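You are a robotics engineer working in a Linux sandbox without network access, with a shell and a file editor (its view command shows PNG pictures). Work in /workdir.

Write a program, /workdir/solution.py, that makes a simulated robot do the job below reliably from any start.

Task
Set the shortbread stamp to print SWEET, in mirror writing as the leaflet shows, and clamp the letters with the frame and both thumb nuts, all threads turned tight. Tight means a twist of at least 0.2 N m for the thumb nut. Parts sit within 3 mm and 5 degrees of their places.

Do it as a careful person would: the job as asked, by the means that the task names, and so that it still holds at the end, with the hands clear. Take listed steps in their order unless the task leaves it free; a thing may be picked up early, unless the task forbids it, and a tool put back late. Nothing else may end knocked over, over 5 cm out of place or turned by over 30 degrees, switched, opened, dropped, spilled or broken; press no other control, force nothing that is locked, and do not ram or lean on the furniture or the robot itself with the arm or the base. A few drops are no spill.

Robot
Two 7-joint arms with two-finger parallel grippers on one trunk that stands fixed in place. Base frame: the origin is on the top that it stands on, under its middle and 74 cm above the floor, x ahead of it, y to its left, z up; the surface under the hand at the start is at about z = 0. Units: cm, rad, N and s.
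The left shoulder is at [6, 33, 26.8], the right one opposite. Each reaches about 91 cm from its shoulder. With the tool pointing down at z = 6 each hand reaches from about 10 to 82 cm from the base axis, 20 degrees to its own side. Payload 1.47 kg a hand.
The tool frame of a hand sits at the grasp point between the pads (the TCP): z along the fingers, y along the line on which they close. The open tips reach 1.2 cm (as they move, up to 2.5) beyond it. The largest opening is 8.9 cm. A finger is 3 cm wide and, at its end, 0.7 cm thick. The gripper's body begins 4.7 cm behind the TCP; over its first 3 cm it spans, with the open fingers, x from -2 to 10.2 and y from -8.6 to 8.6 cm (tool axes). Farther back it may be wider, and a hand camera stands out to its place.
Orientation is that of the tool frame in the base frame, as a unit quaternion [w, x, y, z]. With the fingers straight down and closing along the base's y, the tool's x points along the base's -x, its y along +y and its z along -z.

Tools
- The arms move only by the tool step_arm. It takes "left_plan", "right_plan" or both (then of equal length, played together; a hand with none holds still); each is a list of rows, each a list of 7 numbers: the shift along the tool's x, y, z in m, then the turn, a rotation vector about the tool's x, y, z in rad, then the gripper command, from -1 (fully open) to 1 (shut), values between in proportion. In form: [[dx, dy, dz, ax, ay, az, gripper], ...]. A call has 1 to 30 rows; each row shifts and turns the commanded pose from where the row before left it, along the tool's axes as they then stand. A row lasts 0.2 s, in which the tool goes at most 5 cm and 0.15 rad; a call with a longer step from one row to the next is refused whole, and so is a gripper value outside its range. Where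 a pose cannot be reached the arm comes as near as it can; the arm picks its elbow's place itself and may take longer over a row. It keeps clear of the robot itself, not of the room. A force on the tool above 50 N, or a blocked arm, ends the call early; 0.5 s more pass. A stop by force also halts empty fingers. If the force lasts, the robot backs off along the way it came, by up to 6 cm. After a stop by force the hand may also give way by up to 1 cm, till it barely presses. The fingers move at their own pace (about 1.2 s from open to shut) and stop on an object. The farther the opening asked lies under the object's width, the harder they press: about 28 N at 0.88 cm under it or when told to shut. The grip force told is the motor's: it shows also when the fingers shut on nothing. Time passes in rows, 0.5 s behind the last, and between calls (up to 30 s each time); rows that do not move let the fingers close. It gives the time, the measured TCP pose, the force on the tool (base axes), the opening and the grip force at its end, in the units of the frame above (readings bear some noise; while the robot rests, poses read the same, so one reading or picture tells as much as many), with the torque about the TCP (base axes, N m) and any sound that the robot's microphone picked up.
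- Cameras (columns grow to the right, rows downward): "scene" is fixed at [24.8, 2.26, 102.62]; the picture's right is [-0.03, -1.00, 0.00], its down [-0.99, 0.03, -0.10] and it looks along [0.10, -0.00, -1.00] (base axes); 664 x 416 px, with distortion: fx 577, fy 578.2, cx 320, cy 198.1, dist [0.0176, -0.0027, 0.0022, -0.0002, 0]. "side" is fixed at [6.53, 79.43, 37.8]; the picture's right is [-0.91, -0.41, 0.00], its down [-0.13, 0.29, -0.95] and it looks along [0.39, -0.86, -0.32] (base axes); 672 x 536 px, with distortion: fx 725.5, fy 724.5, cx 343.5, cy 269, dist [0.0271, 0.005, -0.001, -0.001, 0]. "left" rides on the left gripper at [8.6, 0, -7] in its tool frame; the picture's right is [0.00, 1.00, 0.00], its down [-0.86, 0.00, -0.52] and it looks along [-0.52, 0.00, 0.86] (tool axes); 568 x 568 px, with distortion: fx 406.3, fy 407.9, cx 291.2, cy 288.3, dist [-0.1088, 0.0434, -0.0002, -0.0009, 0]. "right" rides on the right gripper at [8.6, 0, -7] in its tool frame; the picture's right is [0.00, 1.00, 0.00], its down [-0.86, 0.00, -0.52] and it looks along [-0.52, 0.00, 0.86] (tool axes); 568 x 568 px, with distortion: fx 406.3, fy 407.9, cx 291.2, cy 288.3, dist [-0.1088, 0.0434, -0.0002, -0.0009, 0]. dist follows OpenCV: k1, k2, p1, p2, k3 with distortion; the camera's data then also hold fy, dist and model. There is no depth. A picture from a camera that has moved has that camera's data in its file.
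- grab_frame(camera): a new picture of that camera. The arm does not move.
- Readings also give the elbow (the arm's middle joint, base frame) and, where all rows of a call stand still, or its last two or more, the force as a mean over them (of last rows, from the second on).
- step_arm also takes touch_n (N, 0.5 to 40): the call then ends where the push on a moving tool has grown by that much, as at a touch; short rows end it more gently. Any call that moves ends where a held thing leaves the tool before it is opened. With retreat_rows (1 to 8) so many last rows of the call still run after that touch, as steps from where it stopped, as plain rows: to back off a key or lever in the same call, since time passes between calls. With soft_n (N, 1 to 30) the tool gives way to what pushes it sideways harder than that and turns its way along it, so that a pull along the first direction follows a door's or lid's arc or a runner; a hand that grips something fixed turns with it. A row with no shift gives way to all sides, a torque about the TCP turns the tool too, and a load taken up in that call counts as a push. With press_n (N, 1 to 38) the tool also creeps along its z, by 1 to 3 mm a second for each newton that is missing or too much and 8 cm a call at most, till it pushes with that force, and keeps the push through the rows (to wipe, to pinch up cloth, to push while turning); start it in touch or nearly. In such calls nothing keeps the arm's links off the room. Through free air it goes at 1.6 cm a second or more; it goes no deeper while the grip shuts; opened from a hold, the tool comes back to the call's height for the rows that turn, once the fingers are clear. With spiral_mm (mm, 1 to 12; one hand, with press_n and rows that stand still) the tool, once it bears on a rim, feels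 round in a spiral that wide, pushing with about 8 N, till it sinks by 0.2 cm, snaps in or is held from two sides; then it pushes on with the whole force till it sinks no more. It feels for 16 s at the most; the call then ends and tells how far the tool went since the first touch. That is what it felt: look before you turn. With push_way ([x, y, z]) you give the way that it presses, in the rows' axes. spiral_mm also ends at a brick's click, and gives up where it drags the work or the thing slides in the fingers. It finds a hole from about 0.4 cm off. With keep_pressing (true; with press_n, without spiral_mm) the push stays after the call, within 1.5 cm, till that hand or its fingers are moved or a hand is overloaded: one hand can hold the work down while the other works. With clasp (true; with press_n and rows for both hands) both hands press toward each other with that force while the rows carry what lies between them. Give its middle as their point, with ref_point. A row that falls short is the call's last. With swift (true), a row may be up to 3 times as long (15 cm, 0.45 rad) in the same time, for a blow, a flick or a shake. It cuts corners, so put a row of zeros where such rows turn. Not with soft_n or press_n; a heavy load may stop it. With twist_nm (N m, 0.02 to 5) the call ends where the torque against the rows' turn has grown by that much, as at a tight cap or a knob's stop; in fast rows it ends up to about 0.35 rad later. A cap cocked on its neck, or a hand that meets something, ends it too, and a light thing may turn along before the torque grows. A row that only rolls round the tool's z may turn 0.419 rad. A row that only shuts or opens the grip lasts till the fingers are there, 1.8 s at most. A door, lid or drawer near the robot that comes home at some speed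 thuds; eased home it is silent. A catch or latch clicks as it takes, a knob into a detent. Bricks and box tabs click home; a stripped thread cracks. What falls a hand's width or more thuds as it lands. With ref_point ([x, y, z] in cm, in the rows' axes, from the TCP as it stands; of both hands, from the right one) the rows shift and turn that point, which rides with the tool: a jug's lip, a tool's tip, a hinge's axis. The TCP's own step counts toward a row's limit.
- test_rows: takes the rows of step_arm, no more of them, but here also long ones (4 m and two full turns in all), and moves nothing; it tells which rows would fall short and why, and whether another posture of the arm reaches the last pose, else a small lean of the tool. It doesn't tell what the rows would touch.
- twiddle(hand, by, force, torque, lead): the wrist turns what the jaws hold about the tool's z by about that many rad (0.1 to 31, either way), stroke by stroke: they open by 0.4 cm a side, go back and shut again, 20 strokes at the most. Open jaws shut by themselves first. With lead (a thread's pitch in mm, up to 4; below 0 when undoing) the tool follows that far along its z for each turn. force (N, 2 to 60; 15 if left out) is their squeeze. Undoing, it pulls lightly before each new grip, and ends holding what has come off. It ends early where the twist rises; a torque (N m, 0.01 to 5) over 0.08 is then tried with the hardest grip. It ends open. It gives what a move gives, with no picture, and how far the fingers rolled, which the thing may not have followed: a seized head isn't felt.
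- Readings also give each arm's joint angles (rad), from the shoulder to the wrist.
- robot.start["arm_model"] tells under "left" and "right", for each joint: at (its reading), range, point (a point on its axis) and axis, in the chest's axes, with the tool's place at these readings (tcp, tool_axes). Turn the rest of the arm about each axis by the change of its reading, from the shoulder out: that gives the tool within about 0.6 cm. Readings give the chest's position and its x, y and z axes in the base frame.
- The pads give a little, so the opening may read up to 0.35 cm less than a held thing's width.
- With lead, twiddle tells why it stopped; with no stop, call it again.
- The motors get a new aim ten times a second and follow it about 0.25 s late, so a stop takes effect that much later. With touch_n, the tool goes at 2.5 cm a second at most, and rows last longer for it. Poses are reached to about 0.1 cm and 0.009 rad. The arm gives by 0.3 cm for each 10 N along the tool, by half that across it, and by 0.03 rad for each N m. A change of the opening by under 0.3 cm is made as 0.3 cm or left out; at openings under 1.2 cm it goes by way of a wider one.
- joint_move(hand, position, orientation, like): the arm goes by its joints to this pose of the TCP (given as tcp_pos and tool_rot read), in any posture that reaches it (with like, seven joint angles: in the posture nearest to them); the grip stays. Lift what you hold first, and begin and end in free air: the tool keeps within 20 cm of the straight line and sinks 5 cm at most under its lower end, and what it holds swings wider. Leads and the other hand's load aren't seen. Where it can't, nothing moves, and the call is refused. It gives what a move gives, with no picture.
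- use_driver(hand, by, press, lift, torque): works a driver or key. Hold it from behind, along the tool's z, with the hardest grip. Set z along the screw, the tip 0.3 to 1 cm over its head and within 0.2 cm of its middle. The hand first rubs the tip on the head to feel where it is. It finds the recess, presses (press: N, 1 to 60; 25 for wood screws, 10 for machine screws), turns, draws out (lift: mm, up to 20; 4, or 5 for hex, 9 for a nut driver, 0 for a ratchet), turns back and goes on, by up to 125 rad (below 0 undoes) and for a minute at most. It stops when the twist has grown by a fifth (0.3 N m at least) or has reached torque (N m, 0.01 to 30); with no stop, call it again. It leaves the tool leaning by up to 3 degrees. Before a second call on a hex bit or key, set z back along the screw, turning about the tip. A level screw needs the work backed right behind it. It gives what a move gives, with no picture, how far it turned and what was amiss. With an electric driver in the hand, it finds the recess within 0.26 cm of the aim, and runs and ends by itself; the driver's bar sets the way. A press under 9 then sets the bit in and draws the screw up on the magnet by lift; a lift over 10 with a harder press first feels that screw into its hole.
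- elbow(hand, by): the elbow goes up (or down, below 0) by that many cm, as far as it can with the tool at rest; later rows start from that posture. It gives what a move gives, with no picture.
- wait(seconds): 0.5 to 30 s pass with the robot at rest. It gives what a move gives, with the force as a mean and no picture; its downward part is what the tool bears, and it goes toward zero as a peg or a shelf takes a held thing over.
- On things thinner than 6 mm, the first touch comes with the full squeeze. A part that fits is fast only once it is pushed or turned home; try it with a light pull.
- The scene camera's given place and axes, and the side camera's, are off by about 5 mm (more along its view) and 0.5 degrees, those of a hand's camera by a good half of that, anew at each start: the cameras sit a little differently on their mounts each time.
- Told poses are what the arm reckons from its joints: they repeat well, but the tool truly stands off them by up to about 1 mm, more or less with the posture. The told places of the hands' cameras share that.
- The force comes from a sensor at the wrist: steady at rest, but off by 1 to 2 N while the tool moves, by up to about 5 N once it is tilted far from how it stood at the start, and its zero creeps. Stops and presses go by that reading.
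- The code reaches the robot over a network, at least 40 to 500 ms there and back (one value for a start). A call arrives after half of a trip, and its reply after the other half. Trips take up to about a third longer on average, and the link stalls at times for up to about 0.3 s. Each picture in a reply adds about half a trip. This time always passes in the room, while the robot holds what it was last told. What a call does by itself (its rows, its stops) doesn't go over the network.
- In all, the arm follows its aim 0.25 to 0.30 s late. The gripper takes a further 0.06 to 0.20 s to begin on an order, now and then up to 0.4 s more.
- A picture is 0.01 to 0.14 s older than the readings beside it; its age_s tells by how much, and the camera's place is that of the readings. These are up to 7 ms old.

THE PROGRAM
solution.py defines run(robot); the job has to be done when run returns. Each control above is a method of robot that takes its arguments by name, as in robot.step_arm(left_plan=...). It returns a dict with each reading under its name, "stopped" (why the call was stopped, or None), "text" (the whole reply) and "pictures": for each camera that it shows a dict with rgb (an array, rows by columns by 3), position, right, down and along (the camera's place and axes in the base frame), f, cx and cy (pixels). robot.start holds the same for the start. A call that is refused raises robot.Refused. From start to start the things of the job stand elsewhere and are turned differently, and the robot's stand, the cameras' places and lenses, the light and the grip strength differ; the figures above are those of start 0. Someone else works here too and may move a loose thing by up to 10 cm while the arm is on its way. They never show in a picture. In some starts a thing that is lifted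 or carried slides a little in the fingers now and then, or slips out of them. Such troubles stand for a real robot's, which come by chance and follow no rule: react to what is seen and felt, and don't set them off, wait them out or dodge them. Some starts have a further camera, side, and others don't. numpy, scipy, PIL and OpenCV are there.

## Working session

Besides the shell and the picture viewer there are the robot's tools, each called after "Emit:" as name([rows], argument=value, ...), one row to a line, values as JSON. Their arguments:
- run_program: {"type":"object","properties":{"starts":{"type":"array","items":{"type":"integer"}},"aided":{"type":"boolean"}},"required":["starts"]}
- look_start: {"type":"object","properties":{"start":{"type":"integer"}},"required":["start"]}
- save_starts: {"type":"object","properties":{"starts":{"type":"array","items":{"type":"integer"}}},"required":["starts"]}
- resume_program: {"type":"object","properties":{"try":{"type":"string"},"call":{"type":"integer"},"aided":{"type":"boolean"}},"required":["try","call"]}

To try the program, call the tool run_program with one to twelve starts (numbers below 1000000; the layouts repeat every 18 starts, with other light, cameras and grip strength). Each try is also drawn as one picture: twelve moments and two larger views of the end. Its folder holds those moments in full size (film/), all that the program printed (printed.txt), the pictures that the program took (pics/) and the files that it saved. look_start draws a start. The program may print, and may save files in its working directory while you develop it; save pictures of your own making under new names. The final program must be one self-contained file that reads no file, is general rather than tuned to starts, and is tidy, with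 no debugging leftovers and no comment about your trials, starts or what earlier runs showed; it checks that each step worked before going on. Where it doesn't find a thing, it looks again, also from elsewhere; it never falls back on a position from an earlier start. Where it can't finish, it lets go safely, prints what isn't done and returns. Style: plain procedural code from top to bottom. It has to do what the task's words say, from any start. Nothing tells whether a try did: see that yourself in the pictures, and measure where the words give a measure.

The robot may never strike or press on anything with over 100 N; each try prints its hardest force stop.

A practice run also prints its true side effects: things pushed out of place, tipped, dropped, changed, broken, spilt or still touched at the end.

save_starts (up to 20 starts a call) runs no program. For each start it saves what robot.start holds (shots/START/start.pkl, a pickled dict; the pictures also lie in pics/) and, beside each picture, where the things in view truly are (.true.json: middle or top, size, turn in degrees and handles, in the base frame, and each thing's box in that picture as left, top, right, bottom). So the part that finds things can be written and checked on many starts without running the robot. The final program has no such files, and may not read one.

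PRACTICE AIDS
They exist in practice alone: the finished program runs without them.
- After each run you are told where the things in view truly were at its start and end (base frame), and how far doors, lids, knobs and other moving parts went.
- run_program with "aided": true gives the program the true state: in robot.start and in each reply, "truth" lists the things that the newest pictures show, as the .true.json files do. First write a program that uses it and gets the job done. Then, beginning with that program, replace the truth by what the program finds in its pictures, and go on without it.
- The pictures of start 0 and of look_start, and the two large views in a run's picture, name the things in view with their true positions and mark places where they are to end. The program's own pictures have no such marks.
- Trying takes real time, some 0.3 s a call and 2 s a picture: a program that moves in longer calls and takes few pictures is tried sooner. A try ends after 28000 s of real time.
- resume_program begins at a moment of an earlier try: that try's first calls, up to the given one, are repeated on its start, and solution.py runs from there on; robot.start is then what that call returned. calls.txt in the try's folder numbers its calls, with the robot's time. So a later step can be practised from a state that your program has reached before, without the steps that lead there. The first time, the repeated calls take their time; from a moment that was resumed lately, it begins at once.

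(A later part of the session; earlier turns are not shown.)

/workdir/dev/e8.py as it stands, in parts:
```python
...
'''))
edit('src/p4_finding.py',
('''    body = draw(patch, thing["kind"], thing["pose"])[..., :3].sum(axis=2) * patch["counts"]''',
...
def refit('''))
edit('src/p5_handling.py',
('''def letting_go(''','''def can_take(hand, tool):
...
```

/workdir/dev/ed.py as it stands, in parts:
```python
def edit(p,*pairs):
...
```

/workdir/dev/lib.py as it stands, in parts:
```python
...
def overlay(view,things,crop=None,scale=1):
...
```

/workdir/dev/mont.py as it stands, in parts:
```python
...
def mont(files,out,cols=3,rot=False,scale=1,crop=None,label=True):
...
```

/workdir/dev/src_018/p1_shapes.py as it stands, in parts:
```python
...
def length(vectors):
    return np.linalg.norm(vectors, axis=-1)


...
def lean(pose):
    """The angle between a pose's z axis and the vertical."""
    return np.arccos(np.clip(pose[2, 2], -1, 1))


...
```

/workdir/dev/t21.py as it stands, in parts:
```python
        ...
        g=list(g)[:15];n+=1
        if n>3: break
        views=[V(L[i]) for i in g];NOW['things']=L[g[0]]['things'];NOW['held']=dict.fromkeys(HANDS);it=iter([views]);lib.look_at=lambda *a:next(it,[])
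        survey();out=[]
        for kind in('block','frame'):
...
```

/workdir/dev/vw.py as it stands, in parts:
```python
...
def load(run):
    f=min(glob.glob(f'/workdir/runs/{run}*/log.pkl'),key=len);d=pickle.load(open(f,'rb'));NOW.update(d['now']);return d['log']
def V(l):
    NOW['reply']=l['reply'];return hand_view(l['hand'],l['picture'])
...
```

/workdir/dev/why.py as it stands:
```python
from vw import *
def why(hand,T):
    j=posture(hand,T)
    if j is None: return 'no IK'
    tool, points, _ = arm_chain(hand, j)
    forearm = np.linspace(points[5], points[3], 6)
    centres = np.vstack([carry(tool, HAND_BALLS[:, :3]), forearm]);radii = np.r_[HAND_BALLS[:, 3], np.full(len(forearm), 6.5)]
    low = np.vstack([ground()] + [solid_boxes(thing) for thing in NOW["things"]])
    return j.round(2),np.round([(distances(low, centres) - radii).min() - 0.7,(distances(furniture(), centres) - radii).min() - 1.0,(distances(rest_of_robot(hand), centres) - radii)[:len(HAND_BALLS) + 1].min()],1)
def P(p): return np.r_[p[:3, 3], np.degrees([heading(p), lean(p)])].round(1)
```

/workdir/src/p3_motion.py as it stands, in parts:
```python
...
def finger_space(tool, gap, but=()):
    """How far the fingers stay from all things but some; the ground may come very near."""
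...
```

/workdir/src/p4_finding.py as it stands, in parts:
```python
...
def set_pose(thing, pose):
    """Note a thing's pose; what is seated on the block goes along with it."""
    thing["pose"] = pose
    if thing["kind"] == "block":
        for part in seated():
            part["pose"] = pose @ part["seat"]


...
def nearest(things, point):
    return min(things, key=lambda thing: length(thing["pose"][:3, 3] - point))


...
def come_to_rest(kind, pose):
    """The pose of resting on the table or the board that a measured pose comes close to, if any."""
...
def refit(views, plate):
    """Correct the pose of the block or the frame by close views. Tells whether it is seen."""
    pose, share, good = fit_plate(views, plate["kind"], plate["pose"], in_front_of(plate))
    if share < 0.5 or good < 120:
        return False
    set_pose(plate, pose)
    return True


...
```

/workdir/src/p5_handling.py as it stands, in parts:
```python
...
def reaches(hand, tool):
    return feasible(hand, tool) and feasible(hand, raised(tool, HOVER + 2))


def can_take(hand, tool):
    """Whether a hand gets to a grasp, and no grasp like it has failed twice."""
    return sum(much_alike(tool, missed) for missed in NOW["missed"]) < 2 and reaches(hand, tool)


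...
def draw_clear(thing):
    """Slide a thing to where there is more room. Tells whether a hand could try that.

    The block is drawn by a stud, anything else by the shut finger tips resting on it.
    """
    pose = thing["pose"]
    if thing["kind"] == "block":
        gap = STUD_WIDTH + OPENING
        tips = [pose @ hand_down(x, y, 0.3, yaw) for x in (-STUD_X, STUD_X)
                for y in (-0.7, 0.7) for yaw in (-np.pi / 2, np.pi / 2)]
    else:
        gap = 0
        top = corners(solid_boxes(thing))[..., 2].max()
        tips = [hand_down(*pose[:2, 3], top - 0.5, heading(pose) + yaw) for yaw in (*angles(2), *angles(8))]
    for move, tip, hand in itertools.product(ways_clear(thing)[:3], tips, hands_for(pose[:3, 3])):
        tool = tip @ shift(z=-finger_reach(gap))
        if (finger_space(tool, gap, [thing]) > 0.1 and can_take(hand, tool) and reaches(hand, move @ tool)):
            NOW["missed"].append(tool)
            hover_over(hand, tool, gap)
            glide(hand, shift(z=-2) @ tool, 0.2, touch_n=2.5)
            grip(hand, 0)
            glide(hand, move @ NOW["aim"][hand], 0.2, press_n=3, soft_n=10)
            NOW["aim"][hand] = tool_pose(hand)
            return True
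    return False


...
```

```bash
cd /workdir/dev; cat > e9.py <<'E'
from ed import edit
edit('src/p4_finding.py',('''    if share < 0.5 or good < 120:
        return False
    set_pose(plate, pose)
''','''    if share < 0.5 or good < 120:
        return False
    level = come_to_rest(plate["kind"], pose)
    set_pose(plate, pose if level is None or lean(pose) > 0.01 else level)
'''))
edit('src/p5_handling.py',('top - 0.5, heading','top - 0.3, heading'),('if (finger_space(tool, gap, [thing]) > 0.1 and can_take(hand, tool) and reaches(hand, move @ tool)):','if finger_space(tool, gap, [thing]) > 0.1 and can_take(hand, tool) and reaches(hand, move @ tool):'))
E
python e9.py; cat > t37.py <<'E'
from why import *
ims=[]
for run,i,k in(('022_start16',33,'S'),('022_start5',47,'E')):
  log=load(run)
  t=nearest([t for t in log[i]['things'] if t['kind']==k],V(log[i])['tool'][:3,3]);print(P(t['pose']),t['misfit'])
  for j in(i-1,i):
    print(log[j]['tag'],[(x['name'],x['centre'],x['tilt']) for x in log[j]['truth'] if length(t['pose'][:3,3]-x['centre'])<12 and 'tile' in x['name']])
    ims.append(overlay(V(log[j]),[t],(t['pose'][:3,3],75),2))
mont(ims,'m1.png',4)
E
python t37.py; sed -i 's/if n>3: break/if len([t for t in L[g[0]]["things"] if "seat" in t])!=5: continue/; s/survey();out/NOW["look wide"]=len(g)>5;survey();out/' t21.py; (timeout 500 python t21.py 022_start1 > o1.txt 2>&1 & timeout 500 python t21.py '022_start[0457]' > o2.txt 2>&1; wait); cat o1.txt o2.txt | sed 's/  */ /g' | awk 'NF>3'; cat o1.txt o2.txt | wc -l
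```

```text
[ 29.6   6.8   1.4  93.7 180. ] 0.019364694943114834
find/inspect []
relay/take/sight []
[ 40.1  17.7   4.  177.2  90.3] 0.11254604819442907
find/inspect [('red letter tile', [40.3, 12.1, 3.8], 0), ('blue letter tile', [40.3, 14.0, 3.8], 0), ('yellow letter tile', [40.1, 18.3, 4.0], 68)]
relay/take/sight [('red letter tile', [40.3, 12.1, 3.8], 0), ('blue letter tile', [40.3, 14.0, 3.8], 0), ('yellow letter tile', [40.1, 18.3, 4.0], 68)]
022 1 88 frame MISSING
022 1 95 block [ 40.2 16.2 3.4 -90. 12.1] False true [40.3, 16.1, 2.8] 0
022 13 102 block [ 44.5 16.5 3.1 -89.7 3.2] False true [44.7, 16.3, 2.8] 0
022 17 113 frame MISSING
022 17 158 block [ 46.3 -19.3 3.3 -112.5 3.9] False true [46.4, -19.2, 2.8] 0
022 17 181 block [27.1 -8.1 2.5 90.7 4.1] False true [27.2, -7.8, 2.0] 0
022 554 148 frame [ 20.3 9. 0.4 -86.4 0. ] False true [20.3, 9.0, 0.3] 180
022 7 106 frame MISSING
25
```

View /workdir/dev/m1.png

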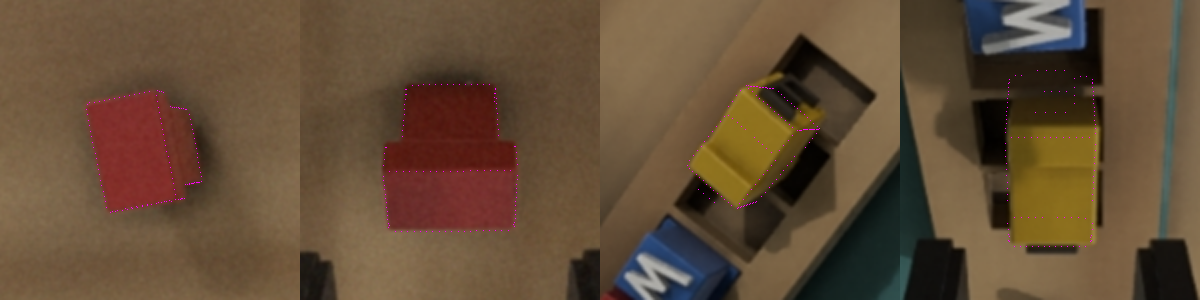

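```bash
cd /workdir && wc src/*.py && cat src/p1_shapes.py src/p2_vision.py
```

```text
  269  1515 10463 src/p1_shapes.py
  365  2329 17540 src/p2_vision.py
  342  1758 14163 src/p3_motion.py
  422  2525 19965 src/p4_finding.py
  367  2232 16836 src/p5_handling.py
  369  1986 15898 src/p6_job.py
 2134 12345 94865 total
"""Set a shortbread stamp to print SWEET and clamp the letters.

Every part is found by fitting its known shape to the hand cameras' pictures.
The block is laid flat on a free spot, the tiles go into its pockets in the
leaflet's order, the frame goes over them and both thumb nuts are turned tight
while the other hand holds the block.

Lengths are in cm, angles in rad. A pose is a 4 x 4 matrix. A box is the 4 x 4
matrix that maps the cube [-1, 1]^3 onto it. A thing is a dict with its kind
and its pose; a view is a picture with the pose of its camera.
"""
import itertools

import cv2
import numpy as np
from scipy.spatial.transform import Rotation

HANDS = ("left", "right")
OTHER = {"left": "right", "right": "left"}
WORD = "SWEET"

# All that is known about the robot and the things; filled in by run().
NOW = {}


class Setback(Exception):
    """A step did not work out and has to be begun again."""


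# ------------------------------------------------------------------ geometry

CUBE = np.array([(*corner, 1.0) for corner in itertools.product((-1, 1), repeat=3)]).T
FINGERS_DOWN = np.diag([-1.0, 1.0, -1.0, 1.0])


def shift(x=0.0, y=0.0, z=0.0):
    pose = np.eye(4)
    pose[:3, 3] = x, y, z
    return pose


def turn(x=0.0, y=0.0, z=0.0):
    """The pose that turns by the rotation vector (x, y, z)."""
    pose = np.eye(4)
    pose[:3, :3] = cv2.Rodrigues(np.array([x, y, z], float))[0]
    return pose


def nudge(step):
    """The pose of six numbers: a shift and a rotation vector."""
    pose = turn(*step[3:])
    pose[:3, 3] = step[:3]
    return pose


def inverse(pose):
    return np.linalg.inv(pose)


def offset(first, second):
    """The six numbers that lead from one pose to another, in the first one's axes."""
    between = inverse(first) @ second
    return np.r_[between[:3, 3], Rotation.from_matrix(between[:3, :3]).as_rotvec()]


def carry(pose, points):
    return np.asarray(points, float) @ pose[:3, :3].T + pose[:3, 3]


def length(vectors):
    return np.linalg.norm(vectors, axis=-1)


def heading(pose):
    return np.arctan2(pose[1, 0], pose[0, 0])


def lean(pose):
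    """The angle between a pose's z axis and the vertical."""
    return np.arccos(np.clip(pose[2, 2], -1, 1))


def levelled(pose):
    return shift(*pose[:3, 3]) @ turn(z=heading(pose))


def wrap(angle):
    return (angle + np.pi) % (2 * np.pi) - np.pi


def angles(count):
    return np.arange(count) * 2 * np.pi / count


def box(x, y, z):
    """The box that spans these three ranges; a single number stands for plus and minus it."""
    spans = np.array([(-span, span) if np.isscalar(span) else span for span in (x, y, z)], float)
    result = np.diag([*np.abs(spans[:, 1] - spans[:, 0]) / 2, 1.0])
    result[:3, 3] = spans.mean(axis=1)
    return result


def corners(boxes):
    return (boxes @ CUBE)[:, :3].transpose(0, 2, 1)


def in_box_units(boxes, points):
    back = inverse(boxes)
    return points @ back[:, :3, :3].transpose(0, 2, 1) + back[:, None, :3, 3]


def hidden(boxes, eye, points):
    """For each point, whether a box stands between it and the eye."""
    start = in_box_units(boxes, points)
    way = in_box_units(boxes, eye[None]) - start + 1e-9
    low, high = (-1 - start) / way, (1 - start) / way
    enter = np.maximum(np.minimum(low, high).max(axis=2), 0)
    leave = np.minimum(np.maximum(low, high).min(axis=2), 1)
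    return ((leave - enter) * length(points - eye) > 0.02).any(axis=0)


def distances(boxes, points):
    """The distance of each point from the nearest box; below zero inside one."""
    half = np.linalg.norm(boxes[:, :3, :3], axis=1)[:, None]
    beyond = (np.abs(in_box_units(boxes, points)) - 1) * half
    return (length(np.maximum(beyond, 0)) + np.minimum(beyond.max(axis=2), 0)).min(axis=0)


# -------------------------------------------------------------------- shapes
# A tile's and a nut's origin is its middle; that of the block, the frame and
# the board is the middle of the top face. A letter stands upright along y.

BOARD_TOP = 0.8
BLOCK_HEIGHT = 2.4
POCKET_PITCH = 1.95
POCKET_DEPTH = 0.8
STUD_X = 7.8
STUD_HEIGHT = 1.5
THREAD_PITCH = 0.1
FRAME_HEIGHT = 0.5
NUT_RADIUS = 1.2
NUT_HALF = 0.55
TILE_HALF = 1.4
FOOT_TOP = -0.6
BODY_TOP = 1.08

STROKES = {
    "S": [[(-0.5, 0.35), (-0.2, 0.6), (0.2, 0.6), (0.5, 0.33), (0.3, 0.08),
           (-0.3, -0.08), (-0.5, -0.33), (-0.2, -0.6), (0.2, -0.6), (0.5, -0.35)]],
    "W": [[(-0.5, 0.6), (-0.27, -0.6), (0, 0.25), (0.27, -0.6), (0.5, 0.6)]],
    "E": [[(-0.42, 0.6), (0.42, 0.6), (0.42, -0.6), (-0.42, -0.6)], [(0.42, 0), (-0.25, 0)]],
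    "T": [[(-0.5, 0.6), (0.5, 0.6)], [(0, 0.6), (0, -0.6)]],
    "A": [[(-0.5, -0.6), (0, 0.6), (0.5, -0.6)], [(-0.3, -0.2), (0.3, -0.2)]],
    "L": [[(0.4, 0.6), (0.4, -0.6), (-0.45, -0.6)]],
}
COLOUR = {"S": "red", "W": "blue", "E": "yellow", "T": "green",
          "A": "orange", "L": "purple", "nut": "yellow"}


def tile_boxes(letter):
    """A tile's foot, its body and the strokes of its mirrored letter, less their round edges."""
    boxes = [box(0.76, 1.16, (-1.36, FOOT_TOP)), box(0.76, 0.85, (FOOT_TOP, BODY_TOP))]
    for stroke in STROKES[letter]:
        for (x0, y0), (x1, y1) in zip(stroke, stroke[1:]):
            place = shift((x0 + x1) / 2, (y0 + y1) / 2) @ turn(z=np.arctan2(y1 - y0, x1 - x0))
            half = np.hypot(x1 - x0, y1 - y0) / 2 + 0.04
            boxes.append(place @ box(half, 0.1, (BODY_TOP, 1.33)))
    return np.array(boxes)


BOXES = {letter: tile_boxes(letter) for letter in STROKES}
BOXES["nut"] = np.array([turn(z=angle) @ box(1.14, 0.47, NUT_HALF) for angle in angles(8)[:4]])
BOXES["block"] = np.array([box(9.5, 2.5, (-BLOCK_HEIGHT, 0))]
                          + [shift(x) @ box(0.3, 0.3, (0, STUD_HEIGHT)) for x in (-STUD_X, STUD_X)])
BOXES["frame"] = np.array([box(9.5, 2.2, (-FRAME_HEIGHT, 0))])
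BOXES["board"] = np.array([box(33, 8, (-BOARD_TOP, 0))]
                          + [shift(x, 4.25) @ box(0.4, 3.2, (0, 1.2)) for x in (15.8, 27.2)])
# The leaflet leans back from the board's far edge on a stand, in front of a wall.
SHEET = shift(0, 7.8, -BOARD_TOP) @ turn(x=np.pi / 3)
LEAFLET = np.array([SHEET @ box(21, (0, 30.7), (-9, 0))])
DRAWINGS = np.array([SHEET @ box(21, (3.2, 30.7), 0.1)])
WALL = np.array([box(200, (29, 60), 100)])


def finger_reach(gap):
    """How far the finger tips stand beyond the TCP; they swing on 5.5 cm links."""
    return np.sqrt(5.5 ** 2 - (gap / 2 - 0.894) ** 2) - 2.97


def finger_boxes(gap):
    """Tip plate, rib and link of both fingers, in the tool frame."""
    tip, inner = finger_reach(gap), gap / 2
    one = [box(1.6, (inner, inner + 0.7), (tip - 4.1, tip)),
           box(0.9, (inner + 0.7, inner + 1.4), (tip - 4.1, tip - 1.05)),
           box(1.5, (inner + 0.1, inner + 1.9), (tip - 7.5, tip - 4.1)),
           box(1.5, (inner + 1.9, inner + 5.2), (tip - 8.5, tip - 5.3))]
    return np.array(one + [np.diag([1.0, -1, 1, 1]) @ part for part in one])


def line(start, end, count, bright=(0, 0, 0)):
    """Samples of an edge: each row holds a point, the edge's way and its brighter side."""
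    start, end = np.array(start, float), np.array(end, float)
    way = (end - start) / length(end - start)
    return np.array([[*(start + share * (end - start)), *way, *bright]
                     for share in (np.arange(count) + 1) / (count + 1)])


def rim(x, y, z, spacing, at=0.0, bright_outside=0):
    """Samples of a level rectangle with half sides x and y, centred on (at, 0)."""
    sides = []
    for sign in (-1, 1):
        bright = sign * bright_outside
        sides.append(line((at - x, sign * y, z), (at + x, sign * y, z),
                          int(2 * x / spacing), (0, bright, 0)))
        sides.append(line((at + sign * x, -y, z), (at + sign * x, y, z),
                          int(2 * y / spacing), (bright, 0, 0)))
    return np.vstack(sides)


def ring(radius, z, count, at=0.0, bright_outside=0):
    """Samples of a level circle centred on (at, 0)."""
    return np.array([[at + radius * c, radius * s, z, -s, c, 0,
                      bright_outside * c, bright_outside * s, 0]
                     for c, s in zip(np.cos(angles(count)), np.sin(angles(count)))])


def moved_edges(pose, edges):
    return np.hstack([carry(pose, edges[:, :3]),
                      edges[:, 3:6] @ pose[:3, :3].T, edges[:, 6:] @ pose[:3, :3].T])


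def tile_edges():
    edges = [rim(0.78, 1.18, -1.38, 0.12), rim(0.78, 0.88, BODY_TOP, 0.12)]
    for x, y in itertools.product((-0.78, 0.78), (-1, 1)):
        edges.append(line((x, 1.18 * y, -1.38), (x, 1.18 * y, FOOT_TOP), 4))
        edges.append(line((x, 0.88 * y, FOOT_TOP), (x, 0.88 * y, BODY_TOP), 10))
        edges.append(line((x, 1.18 * y, FOOT_TOP), (0, 1.18 * y, FOOT_TOP), 5))
    return np.vstack(edges)


def finger_edges(gap):
    """The straight parts of the fingers' outline as the hand's own camera sees them."""
    tip, edges = finger_reach(gap), []
    for side in (-1, 1):
        pad, back, rib = (side * (gap / 2 + out) for out in (0.015, 0.71, 1.41))
        edges += [line((-1.5, pad, tip - 0.5), (-1.5, pad, tip - 3.5), 24, (0, -side, 0)),
                  line((-1.2, pad, tip - 0.1), (1.2, pad, tip - 0.1), 20, (0, -side, 0)),
                  line((1.58, back, tip - 0.3), (1.58, back, tip - 1.5), 12, (0, side, 0)),
                  line((0.77, rib, tip - 1.4), (0.77, rib, tip - 2.9), 14, (0, side, 0)),
                  line((1.48, pad + side * 0.3, tip - 0.115),
                       (1.48, pad + side * 0.65, tip - 0.115), 8, (1, 0, 1))]
    return np.vstack(edges)


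POCKET_X = [(2 - index) * POCKET_PITCH for index in range(len(WORD))]
EDGES = {letter: tile_edges() for letter in STROKES}
EDGES["nut"] = np.vstack([ring(NUT_RADIUS, NUT_HALF, 72), ring(0.31, NUT_HALF, 24, 0, 1)])
EDGES["block"] = np.vstack([rim(9.5, 2.5, 0, 0.3)]
                           + [rim(0.85, 1.25, 0, 0.2, x, 1) for x in POCKET_X])
EDGES["frame"] = np.vstack([rim(9.5, 2.2, 0, 0.3), rim(4.84, 0.985, 0, 0.2)]
                           + [ring(0.37, 0, 12, x) for x in (-STUD_X, STUD_X)])
EDGES["board"] = rim(33, 8, 0, 0.6)

FRAME_SEAT = shift(z=FRAME_HEIGHT)
# The leaflet's steps: each part with its seat in the block's axes. Seen from
# above, the word runs from right to left.
STEPS = ([(letter, shift(x, 0, TILE_HALF - POCKET_DEPTH)) for letter, x in zip(WORD, POCKET_X)]
         + [("frame", FRAME_SEAT)]
         + [("nut", shift(x, 0, FRAME_HEIGHT + NUT_HALF)) for x in (STUD_X, -STUD_X)])


# ------------------------------------------------------------------ pictures

# Typical (log red/green, log blue/green) of each colour, once the cast is taken out.
CHROMA = {
    "teal": [(-0.38, -0.04)],
    "wood": [(0.25, -0.37), (0.3, -0.45)],
    "grey": [(0.04, -0.04), (0.0, -0.19)],
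    "red": [(0.85, -0.12), (1.05, -0.3), (0.7, -0.2)],
    "blue": [(-0.5, 0.4), (-0.2, 0.32), (-0.05, 0.19)],
    "yellow": [(0.26, -0.9), (0.33, -1.25), (0.13, -0.66)],
    "green": [(-0.58, -0.52), (-0.35, -0.68), (-0.19, -0.56), (-0.38, -0.38)],
    "orange": [(0.56, -0.58), (0.68, -0.78)],
    "purple": [(0.35, 0.55), (0.2, 0.42)],
}


def chroma_of(rgb):
    logs = np.log(cv2.GaussianBlur(rgb.astype(np.float32), (0, 0), 0.7) + 6)
    return logs[..., ::2] - logs[..., 1:2]


def colour_cast(picture):
    """How a camera shifts the colours, judged by the wooden top."""
    away = chroma_of(picture["rgb"])[::3, ::3].reshape(-1, 2) - CHROMA["wood"][0]
    cast = np.zeros(2)
    for radius in (0.2, 0.12, 0.08):
        near = length(away - cast) < radius
        if near.sum() > 300:
            cast = np.median(away[near], axis=0)
    return cast


def told_pose(picture):
    pose = shift(*picture["position"])
    axes = np.array([picture["right"], picture["down"], picture["along"]]).T
    pose[:3, :3] = Rotation.from_matrix(axes).as_matrix()
    return pose


def make_view(picture, pose, cast):
    """A picture with its camera's pose and, per colour, how much each pixel is of it."""
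    chroma = chroma_of(picture["rgb"]) - np.float32(cast)
    away = {name: np.min([length(chroma - np.float32(one)) for one in typical], axis=0)
            for name, typical in CHROMA.items()}
    nearest, second = np.sort(list(away.values()), axis=0)[:2]
    masks = {name: np.clip(0.5 + (np.where(own > nearest, nearest, second) - own) / 0.25, 0, 1)
             for name, own in away.items()}
    return {"pose": pose, "back": inverse(pose), "masks": masks,
            "rgb": cv2.GaussianBlur(picture["rgb"].astype(np.float32), (0, 0), 0.6),
            "focal": np.array([picture["f"], picture.get("fy", picture["f"])]),
            "centre": np.array([picture["cx"], picture["cy"]]),
            "dist": np.array(picture.get("dist", np.zeros(5)), float),
            "size": np.array(nearest.shape[::-1]), "free": np.ones_like(nearest)}


def project(view, points):
    """Pixels of points; those behind or far beside the camera land far outside."""
    local = carry(view["back"], points)
    plane = np.clip(local[..., :2] / np.maximum(local[..., 2:], 0.5), -8, 8)
    x, y = plane[..., 0], plane[..., 1]
    k1, k2, p1, p2, k3 = view["dist"]
    r2 = np.minimum(x * x + y * y, 1.5)
    radial = 1 + r2 * (k1 + r2 * (k2 + r2 * k3))
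    bent = np.stack([x * radial + 2 * p1 * x * y + p2 * (r2 + 2 * x * x),
                     y * radial + p1 * (r2 + 2 * y * y) + 2 * p2 * x * y], axis=-1)
    return bent * view["focal"] + view["centre"]


def at_height(view, pixel, z):
    """The point at height z that is seen at this pixel."""
    (fx, fy), (cx, cy) = view["focal"], view["centre"]
    lens = np.array([[fx, 0, cx], [0, fy, cy], [0, 0, 1]])
    x, y = cv2.undistortPoints(np.array([[pixel]], float), lens, view["dist"]).ravel()
    eye, way = view["pose"][:3, 3], view["pose"][:3, :3] @ (x, y, 1)
    return eye + way * (z - eye[2]) / min(way[2], -0.05)


def read(image, pixels, how=cv2.INTER_LINEAR):
    """An image's values at a list or a grid of pixels; zero outside it."""
    grid = np.float32(pixels if pixels.ndim == 3 else pixels[None])
    values = cv2.remap(image, grid, None, how)
    return values if pixels.ndim == 3 else values[0]


def paint(canvas, solids, value):
    """Fill the convex outline of each group of pixels."""
    for pixels in np.int32(np.round(np.asarray(solids) * 16)):
        cv2.fillConvexPoly(canvas, cv2.convexHull(pixels), value, cv2.LINE_8, 4)


def covered(view, boxes, grow):
    """The mask of these boxes in a view, grown by so many pixels."""
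    canvas = np.zeros(view["free"].shape, np.uint8)
    paint(canvas, project(view, corners(boxes)), 1)
    return np.float32(cv2.dilate(canvas, np.ones((2 * grow + 1, 2 * grow + 1), np.uint8)))


# ----------------------------------------------------- fitting shapes by edges

def find_edges(view, edges, pose, blockers, reach):
    """Look for each visible edge sample within reach pixels to either side.

    Gives how far off each is found, whether it is found at all, and how its
    pixel moves with the six numbers of a nudge of the pose.
    """
    points = carry(pose, edges[:, :3])
    pixels = project(view, points)
    seen = (read(view["free"], pixels) > 0.99) & ((pixels > 5) & (pixels < view["size"] - 6)).all(1)
    if len(blockers):
        seen &= ~hidden(blockers, view["pose"][:3, 3], points)
    if not seen.any():
        return np.zeros(0), np.zeros(0, bool), np.zeros((0, 6))
    edges, points, pixels = edges[seen], points[seen], pixels[seen]
    slope = (project(view, points[:, None] + 0.01 * pose[:3, :3].T) - pixels[:, None]) / 0.01
    along = np.einsum("na,nap->np", edges[:, 3:6], slope)
    along /= length(along)[:, None] + 1e-9
    across = along[:, ::-1] * (-1, 1)
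    pull = np.einsum("nap,np->na", slope, across)

    steps = np.arange(-reach - 1, reach + 1.1, 0.5)
    path = pixels[:, None] + steps[:, None] * across[:, None]
    profile = sum(read(view["rgb"], np.clip(path + side * along[:, None], 2, view["size"] - 3),
                       cv2.INTER_CUBIC) for side in (-1, 0, 1)) / 3
    change = profile[:, 2:] - profile[:, :-2]
    brighter = np.sign((pull * edges[:, 6:]).sum(axis=1))[:, None]
    strength = length(change)
    before, here, after = strength[:, :-2], strength[:, 1:-1], strength[:, 2:]
    peak = (here >= before) & (here >= after) & (change[:, 1:-1].sum(axis=2) * brighter >= 0)
    merit = peak * np.minimum(here, 25) * np.exp(-0.5 * (steps[2:-2] / reach) ** 2)
    best = np.arange(len(merit)), merit.argmax(axis=1)
    fine = (before - after)[best] / (2 * (before - 2 * here + after)[best] - 1e-6)
    miss = steps[2:-2][best[1]] + 0.5 * np.clip(fine, -1, 1)
    found = peak[best] & (here[best] > 3.5)
    return miss, found, np.hstack([pull, np.cross(edges[:, :3], pull)])


def fit_edges(views, edges, own_boxes, pose, slack, reaches, blockers=()):
    """Move a pose until its edges lie on those in the pictures.

    slack tells how far it may be off in each of its six numbers. Gives the pose,
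    the share of the visible edge samples that fit, and how many those are.
    """
    start = pose
    for reach in reaches:
        solids = np.array([*(pose @ part for part in own_boxes), *blockers])
        results = [find_edges(view, edges, pose, solids, reach) for view in views]
        miss, found, jacobian = (np.concatenate(part) for part in zip(*results))
        prior = np.diag((reach / 2 / np.array(slack)) ** 2)
        step, gone = np.zeros(6), offset(start, pose)
        for width in (1.0, 0.6, 0.4, 0.25, 0.25):
            weight = found / (1 + ((miss - jacobian @ step) / (width * reach)) ** 2) ** 2
            step = np.linalg.solve(jacobian.T * weight @ jacobian + prior,
                                   jacobian.T @ (weight * miss) - prior @ gone)
        pose = pose @ nudge(step)
    good = int((found & (np.abs(miss - jacobian @ step) < 0.9)).sum())
    return pose, good / max(len(miss), 1), good


def calibrate(picture, told, gap):
    """The true pose of a hand's camera in the tool frame, from where it sees the fingers."""
    view = make_view(picture, np.eye(4), (0, 0))
    edges = moved_edges(inverse(told), finger_edges(gap))
    slack = (0.5, 0.5, 0.5, 0.005, 0.005, 0.005)
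    aside, fits = np.linspace(-1.05, 1.05, 7), []
    for start in sorted(itertools.product(aside, aside, (-1, 0, 1)), key=length):
        fits.append(fit_edges([view], edges, (), shift(*start), slack, (16, 8, 4, 2, 2)))
        pose, share, _ = max(fits, key=lambda fit: fit[2])
        if len(fits) >= 9 and share > 0.93:
            break
    return told @ inverse(pose), share


# -------------------------------------------- fitting tiles and nuts by colour

NUT_RINGS = np.array([ring(radius, z, 16)[:, :3] for radius, z in
                      ((NUT_RADIUS, NUT_HALF), (0.31, NUT_HALF), (NUT_RADIUS + 0.02, -NUT_HALF))])
# The ways in which a tile can rest on a level top: upright, on its four sides, on its letter.
RESTS = [np.eye(4), turn(y=np.pi / 2), turn(y=-np.pi / 2),
         turn(x=1.75), turn(x=-1.75), turn(x=np.pi)]
# Half way between those, as it may lean on something.
LEANINGS = [turn(*np.roll((angle + np.pi / 4, 0, 0), axis)) for axis in (0, 1) for angle in angles(4)]
ANY_WAY = np.eye(6)
ON_THE_LEVEL = ANY_WAY[[0, 1, 5]]
LAYERS = (255 * np.eye(4)).tolist()


def over(plate, point, margin=0.0):
    """Whether a point lies within the outline of the block or the frame."""
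    return (np.abs(carry(inverse(plate["pose"]), point)[:2]) < np.add((9.5, 2.5), margin)).all()


def cut_out(view, colour, point, others):
    """The part of a view around a point: its tones, its mask of a colour, and which pixels count.

    Pixels that the fingers or other things may cover do not.
    """
    scale = view["focal"][0] / max(carry(view["back"], point)[2], 5.0)
    pitch = max(1.0, scale / 16)
    side = int(5.6 * scale / pitch)
    origin = project(view, point) - pitch * side / 2
    grid = origin + pitch * np.stack(np.meshgrid(np.arange(side), np.arange(side)), axis=-1)
    mask = read(view["masks"][colour], grid)
    tones = np.log(read(view["rgb"], grid).mean(axis=2) + 10)
    patch = {"view": view, "origin": origin, "pitch": pitch, "mask": mask, "tones": tones,
             "counts": read(view["free"], grid), "sunk to": -np.inf}
    for other in others:
        if other["kind"] in COLOUR:
            if length(other["pose"][:3, 3] - point) > 8:
                continue
            cover = draw(patch, other["kind"], other["pose"]).sum(axis=2).clip(0, 1)
        elif over(other, point):
            if other["kind"] == "block" or "seat" in other:
                patch["sunk to"] = max(patch["sunk to"], other["pose"][2, 3])
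            continue
        else:
            cover = read(covered(view, other["pose"] @ BOXES[other["kind"]], 0), grid)
        cover = cv2.dilate(cover, np.ones((3, 3)))
        patch["counts"] *= 1 - (cover if COLOUR.get(other["kind"]) == colour else cover * (1 - mask))
    return patch


def draw(patch, kind, pose):
    """A thing as a patch would show it, in four layers.

    Three hold its coloured faces, by their direction. The last holds what may be
    of any colour: a tile's letter, or a nut's shiny side.
    """
    view, side = patch["view"], len(patch["mask"])
    canvas = np.zeros((4 * side, 4 * side, 4), np.uint8)
    eye = carry(inverse(pose), view["pose"][:3, 3])
    if kind == "nut":
        points = carry(pose, NUT_RINGS * (1, 1, np.sign(eye[2])))
    else:
        points = corners(pose @ BOXES[kind])
    points[..., 2] = np.maximum(points[..., 2], patch["sunk to"])
    solids = (project(view, points) - patch["origin"]) / patch["pitch"] * 4 + 1.5
    if kind == "nut":
        shapes = [(np.vstack(solids[::2]), 3), (solids[0], 2), (solids[1], 0)]
    else:
        shapes = [(solid[CUBE[axis] * (eye[axis] + 1e-9) > 0], axis)
                  for solid in solids[:2] for axis in np.argsort(np.abs(eye))]
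        shapes += [(stroke, 3) for stroke in solids[2:]]
        if eye[2] < 0:
            shapes = shapes[6:] + shapes[3:6] + shapes[:3]
    for pixels, layer in shapes:
        paint(canvas, [pixels], LAYERS[layer])
    return np.float32(cv2.resize(canvas, (side, side), interpolation=cv2.INTER_AREA)) / 255


def coloured_part(patch, kind, pose):
    """Per pixel of a patch, how surely a thing at this pose shows its colour there."""
    return draw(patch, kind, pose) @ np.float32((1, 1, 1, 0.3 * (kind == "nut")))


def compare(patch, kind, pose):
    """Per pixel: how the drawn outline misses the colour, and how the tones vary within a face."""
    layers = cv2.GaussianBlur(draw(patch, kind, pose), (0, 0), 0.8)
    whole = layers.sum(axis=2)
    near = cv2.dilate(whole, np.ones((7, 7))) * patch["counts"]
    # The side of a nut that stands on its rim mirrors less of the ground.
    unsure = layers[..., 3] * (0.5 + 0.5 * abs(pose[2, 2]) if kind == "nut" else 1)
    outline = (whole - unsure - patch["mask"] * (1 - unsure)) * near
    # Blur lets a colour's mask grow or shrink a little all round.
    border = 4 * whole * (1 - whole) * near
    outline -= border * np.clip((border * outline).sum() / ((border ** 2).sum() + 1), -0.4, 0.3)
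    inside = patch["counts"] * np.clip(5 * whole - 4, 0, 1)
    faces, tones = (layers * inside[..., None]).reshape(-1, 4), (patch["tones"] * inside).ravel()
    even = faces @ np.linalg.solve(faces.T @ faces + 0.01 * np.eye(4), faces.T @ tones)
    shading = 1.5 * (even - tones).reshape(inside.shape)
    return np.dstack([outline, shading]), (whole * patch["counts"]).sum()


def differences(patches, kind, pose, blur):
    return np.concatenate([cv2.GaussianBlur(compare(patch, kind, pose)[0], (0, 0), blur).ravel()
                           for patch in patches])


def misfit(patches, kind, pose):
    """How badly a thing at this pose explains the patches: 0 is perfect, 1 not at all."""
    errors, areas = zip(*(compare(patch, kind, pose) for patch in patches))
    return (1 + sum((error ** 2).sum() for error in errors)) / (1 + sum(areas))


def fit_colour(patches, kind, pose, ways, blurs=(1.5, 1.5, 1.0, 1.0, 0.5)):
    """Move a pose until the drawn thing matches the patches.

    ways lists the shifts and turns that are allowed, each as six numbers in base axes.
    """
    for blur in blurs:
        probes = 0.04 * np.hstack([ways[:, :3] @ pose[:3, :3], ways[:, 3:] @ pose[:3, :3]])
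        error = differences(patches, kind, pose, blur)
        jacobian = np.array([differences(patches, kind, pose @ nudge(probe), blur)
                             - differences(patches, kind, pose @ nudge(-probe), blur)
                             for probe in probes]).T / 2
        step = np.linalg.solve(jacobian.T @ jacobian + 0.03 * np.eye(len(ways)), -jacobian.T @ error)
        pose = pose @ nudge(step @ probes)
    return pose


def underside(kind, pose):
    """The height of a thing's lowest point."""
    return corners(pose @ BOXES[kind])[..., 2].min()


def guesses(patch, kind, point, floors, may_lean):
    """Poses in which the thing may lie near a point, each slid onto the patch's colour."""
    if kind == "nut":
        tilts = (np.pi / 2, 1.0, 0.4) if may_lean or len(floors) > 1 else (np.pi / 2,)
        attitudes = [np.eye(4)] + [turn(z=angle) @ turn(x=tilt) for angle in angles(8) for tilt in tilts]
    else:
        attitudes = [turn(z=angle) @ rest for rest in RESTS + LEANINGS * may_lean for angle in angles(20)]
    floors = np.unique(np.maximum(floors, patch["sunk to"] - POCKET_DEPTH * (kind != "nut")))
    view, margin = patch["view"], len(patch["mask"]) // 5
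    seen = np.pad((2 * patch["mask"] - 1) * patch["counts"], margin)
    poses = []
    for attitude in attitudes:
        height = -underside(kind, attitude)
        pose = shift(*at_height(view, project(view, point), floors[0] + height)) @ attitude
        match = cv2.matchTemplate(seen, coloured_part(patch, kind, pose), cv2.TM_CCORR)
        slide = np.array(cv2.minMaxLoc(cv2.GaussianBlur(match, (0, 0), 1.5))[3]) - margin
        pixel = project(view, point) + slide * patch["pitch"]
        poses += [shift(*at_height(view, pixel, floor + height)) @ attitude for floor in floors]
    return poses


def doubt(fit):
    """A fit's misfit; more for a tilted nut, whose side fits much, and for a letter that is already set."""
    if fit["kind"] == "nut":
        return fit["misfit"] + 0.08 * lean(fit["pose"])
    count = sum(part["kind"] == fit["kind"] for part in seated())
    return fit["misfit"] + 0.15 * (0 < WORD.count(fit["kind"]) == count)


def identify(views, colour, point, floors, others, hints=()):
    """The tile or nut of this colour near a point, resting about at one of these heights.

    hints are things that it may well be.
    """
    patches = [cut_out(view, colour, point, others) for view in views]
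    ways = ANY_WAY if len(views) > 1 else ON_THE_LEVEL
    may_lean = len(views) > 1 and NOW["failures"] > 0
    fits = []
    for kind in (kind for kind in COLOUR if COLOUR[kind] == colour):
        starts = []
        for pose in sorted(guesses(patches[0], kind, point, floors, may_lean),
                           key=lambda pose: misfit(patches, kind, pose)):
            if all(length(offset(pose, other)[3:]) > 0.35 for other in starts):
                starts.append(pose)
            if len(starts) == (3 if kind == "nut" else 8):
                break
        for pose in starts + [hint["pose"] for hint in hints if hint["kind"] == kind]:
            pose = fit_colour(patches, kind, pose, ways)
            if kind == "nut":
                twins = [pose if pose[2, 2] > 0 else pose @ turn(x=np.pi)]
            else:
                twins = [pose, pose @ turn(z=np.pi)]
            fits += [{"kind": kind, "pose": twin, "misfit": misfit(patches, kind, twin)}
                     for twin in twins]
    fits.sort(key=doubt)
    for fit in fits[:3]:
        fit["pose"] = fit_colour(patches, fit["kind"], fit["pose"], ways, (1.0, 0.5, 0.5))
        fit["misfit"] = misfit(patches, fit["kind"], fit["pose"])
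    return min(fits[:3], key=doubt)
```

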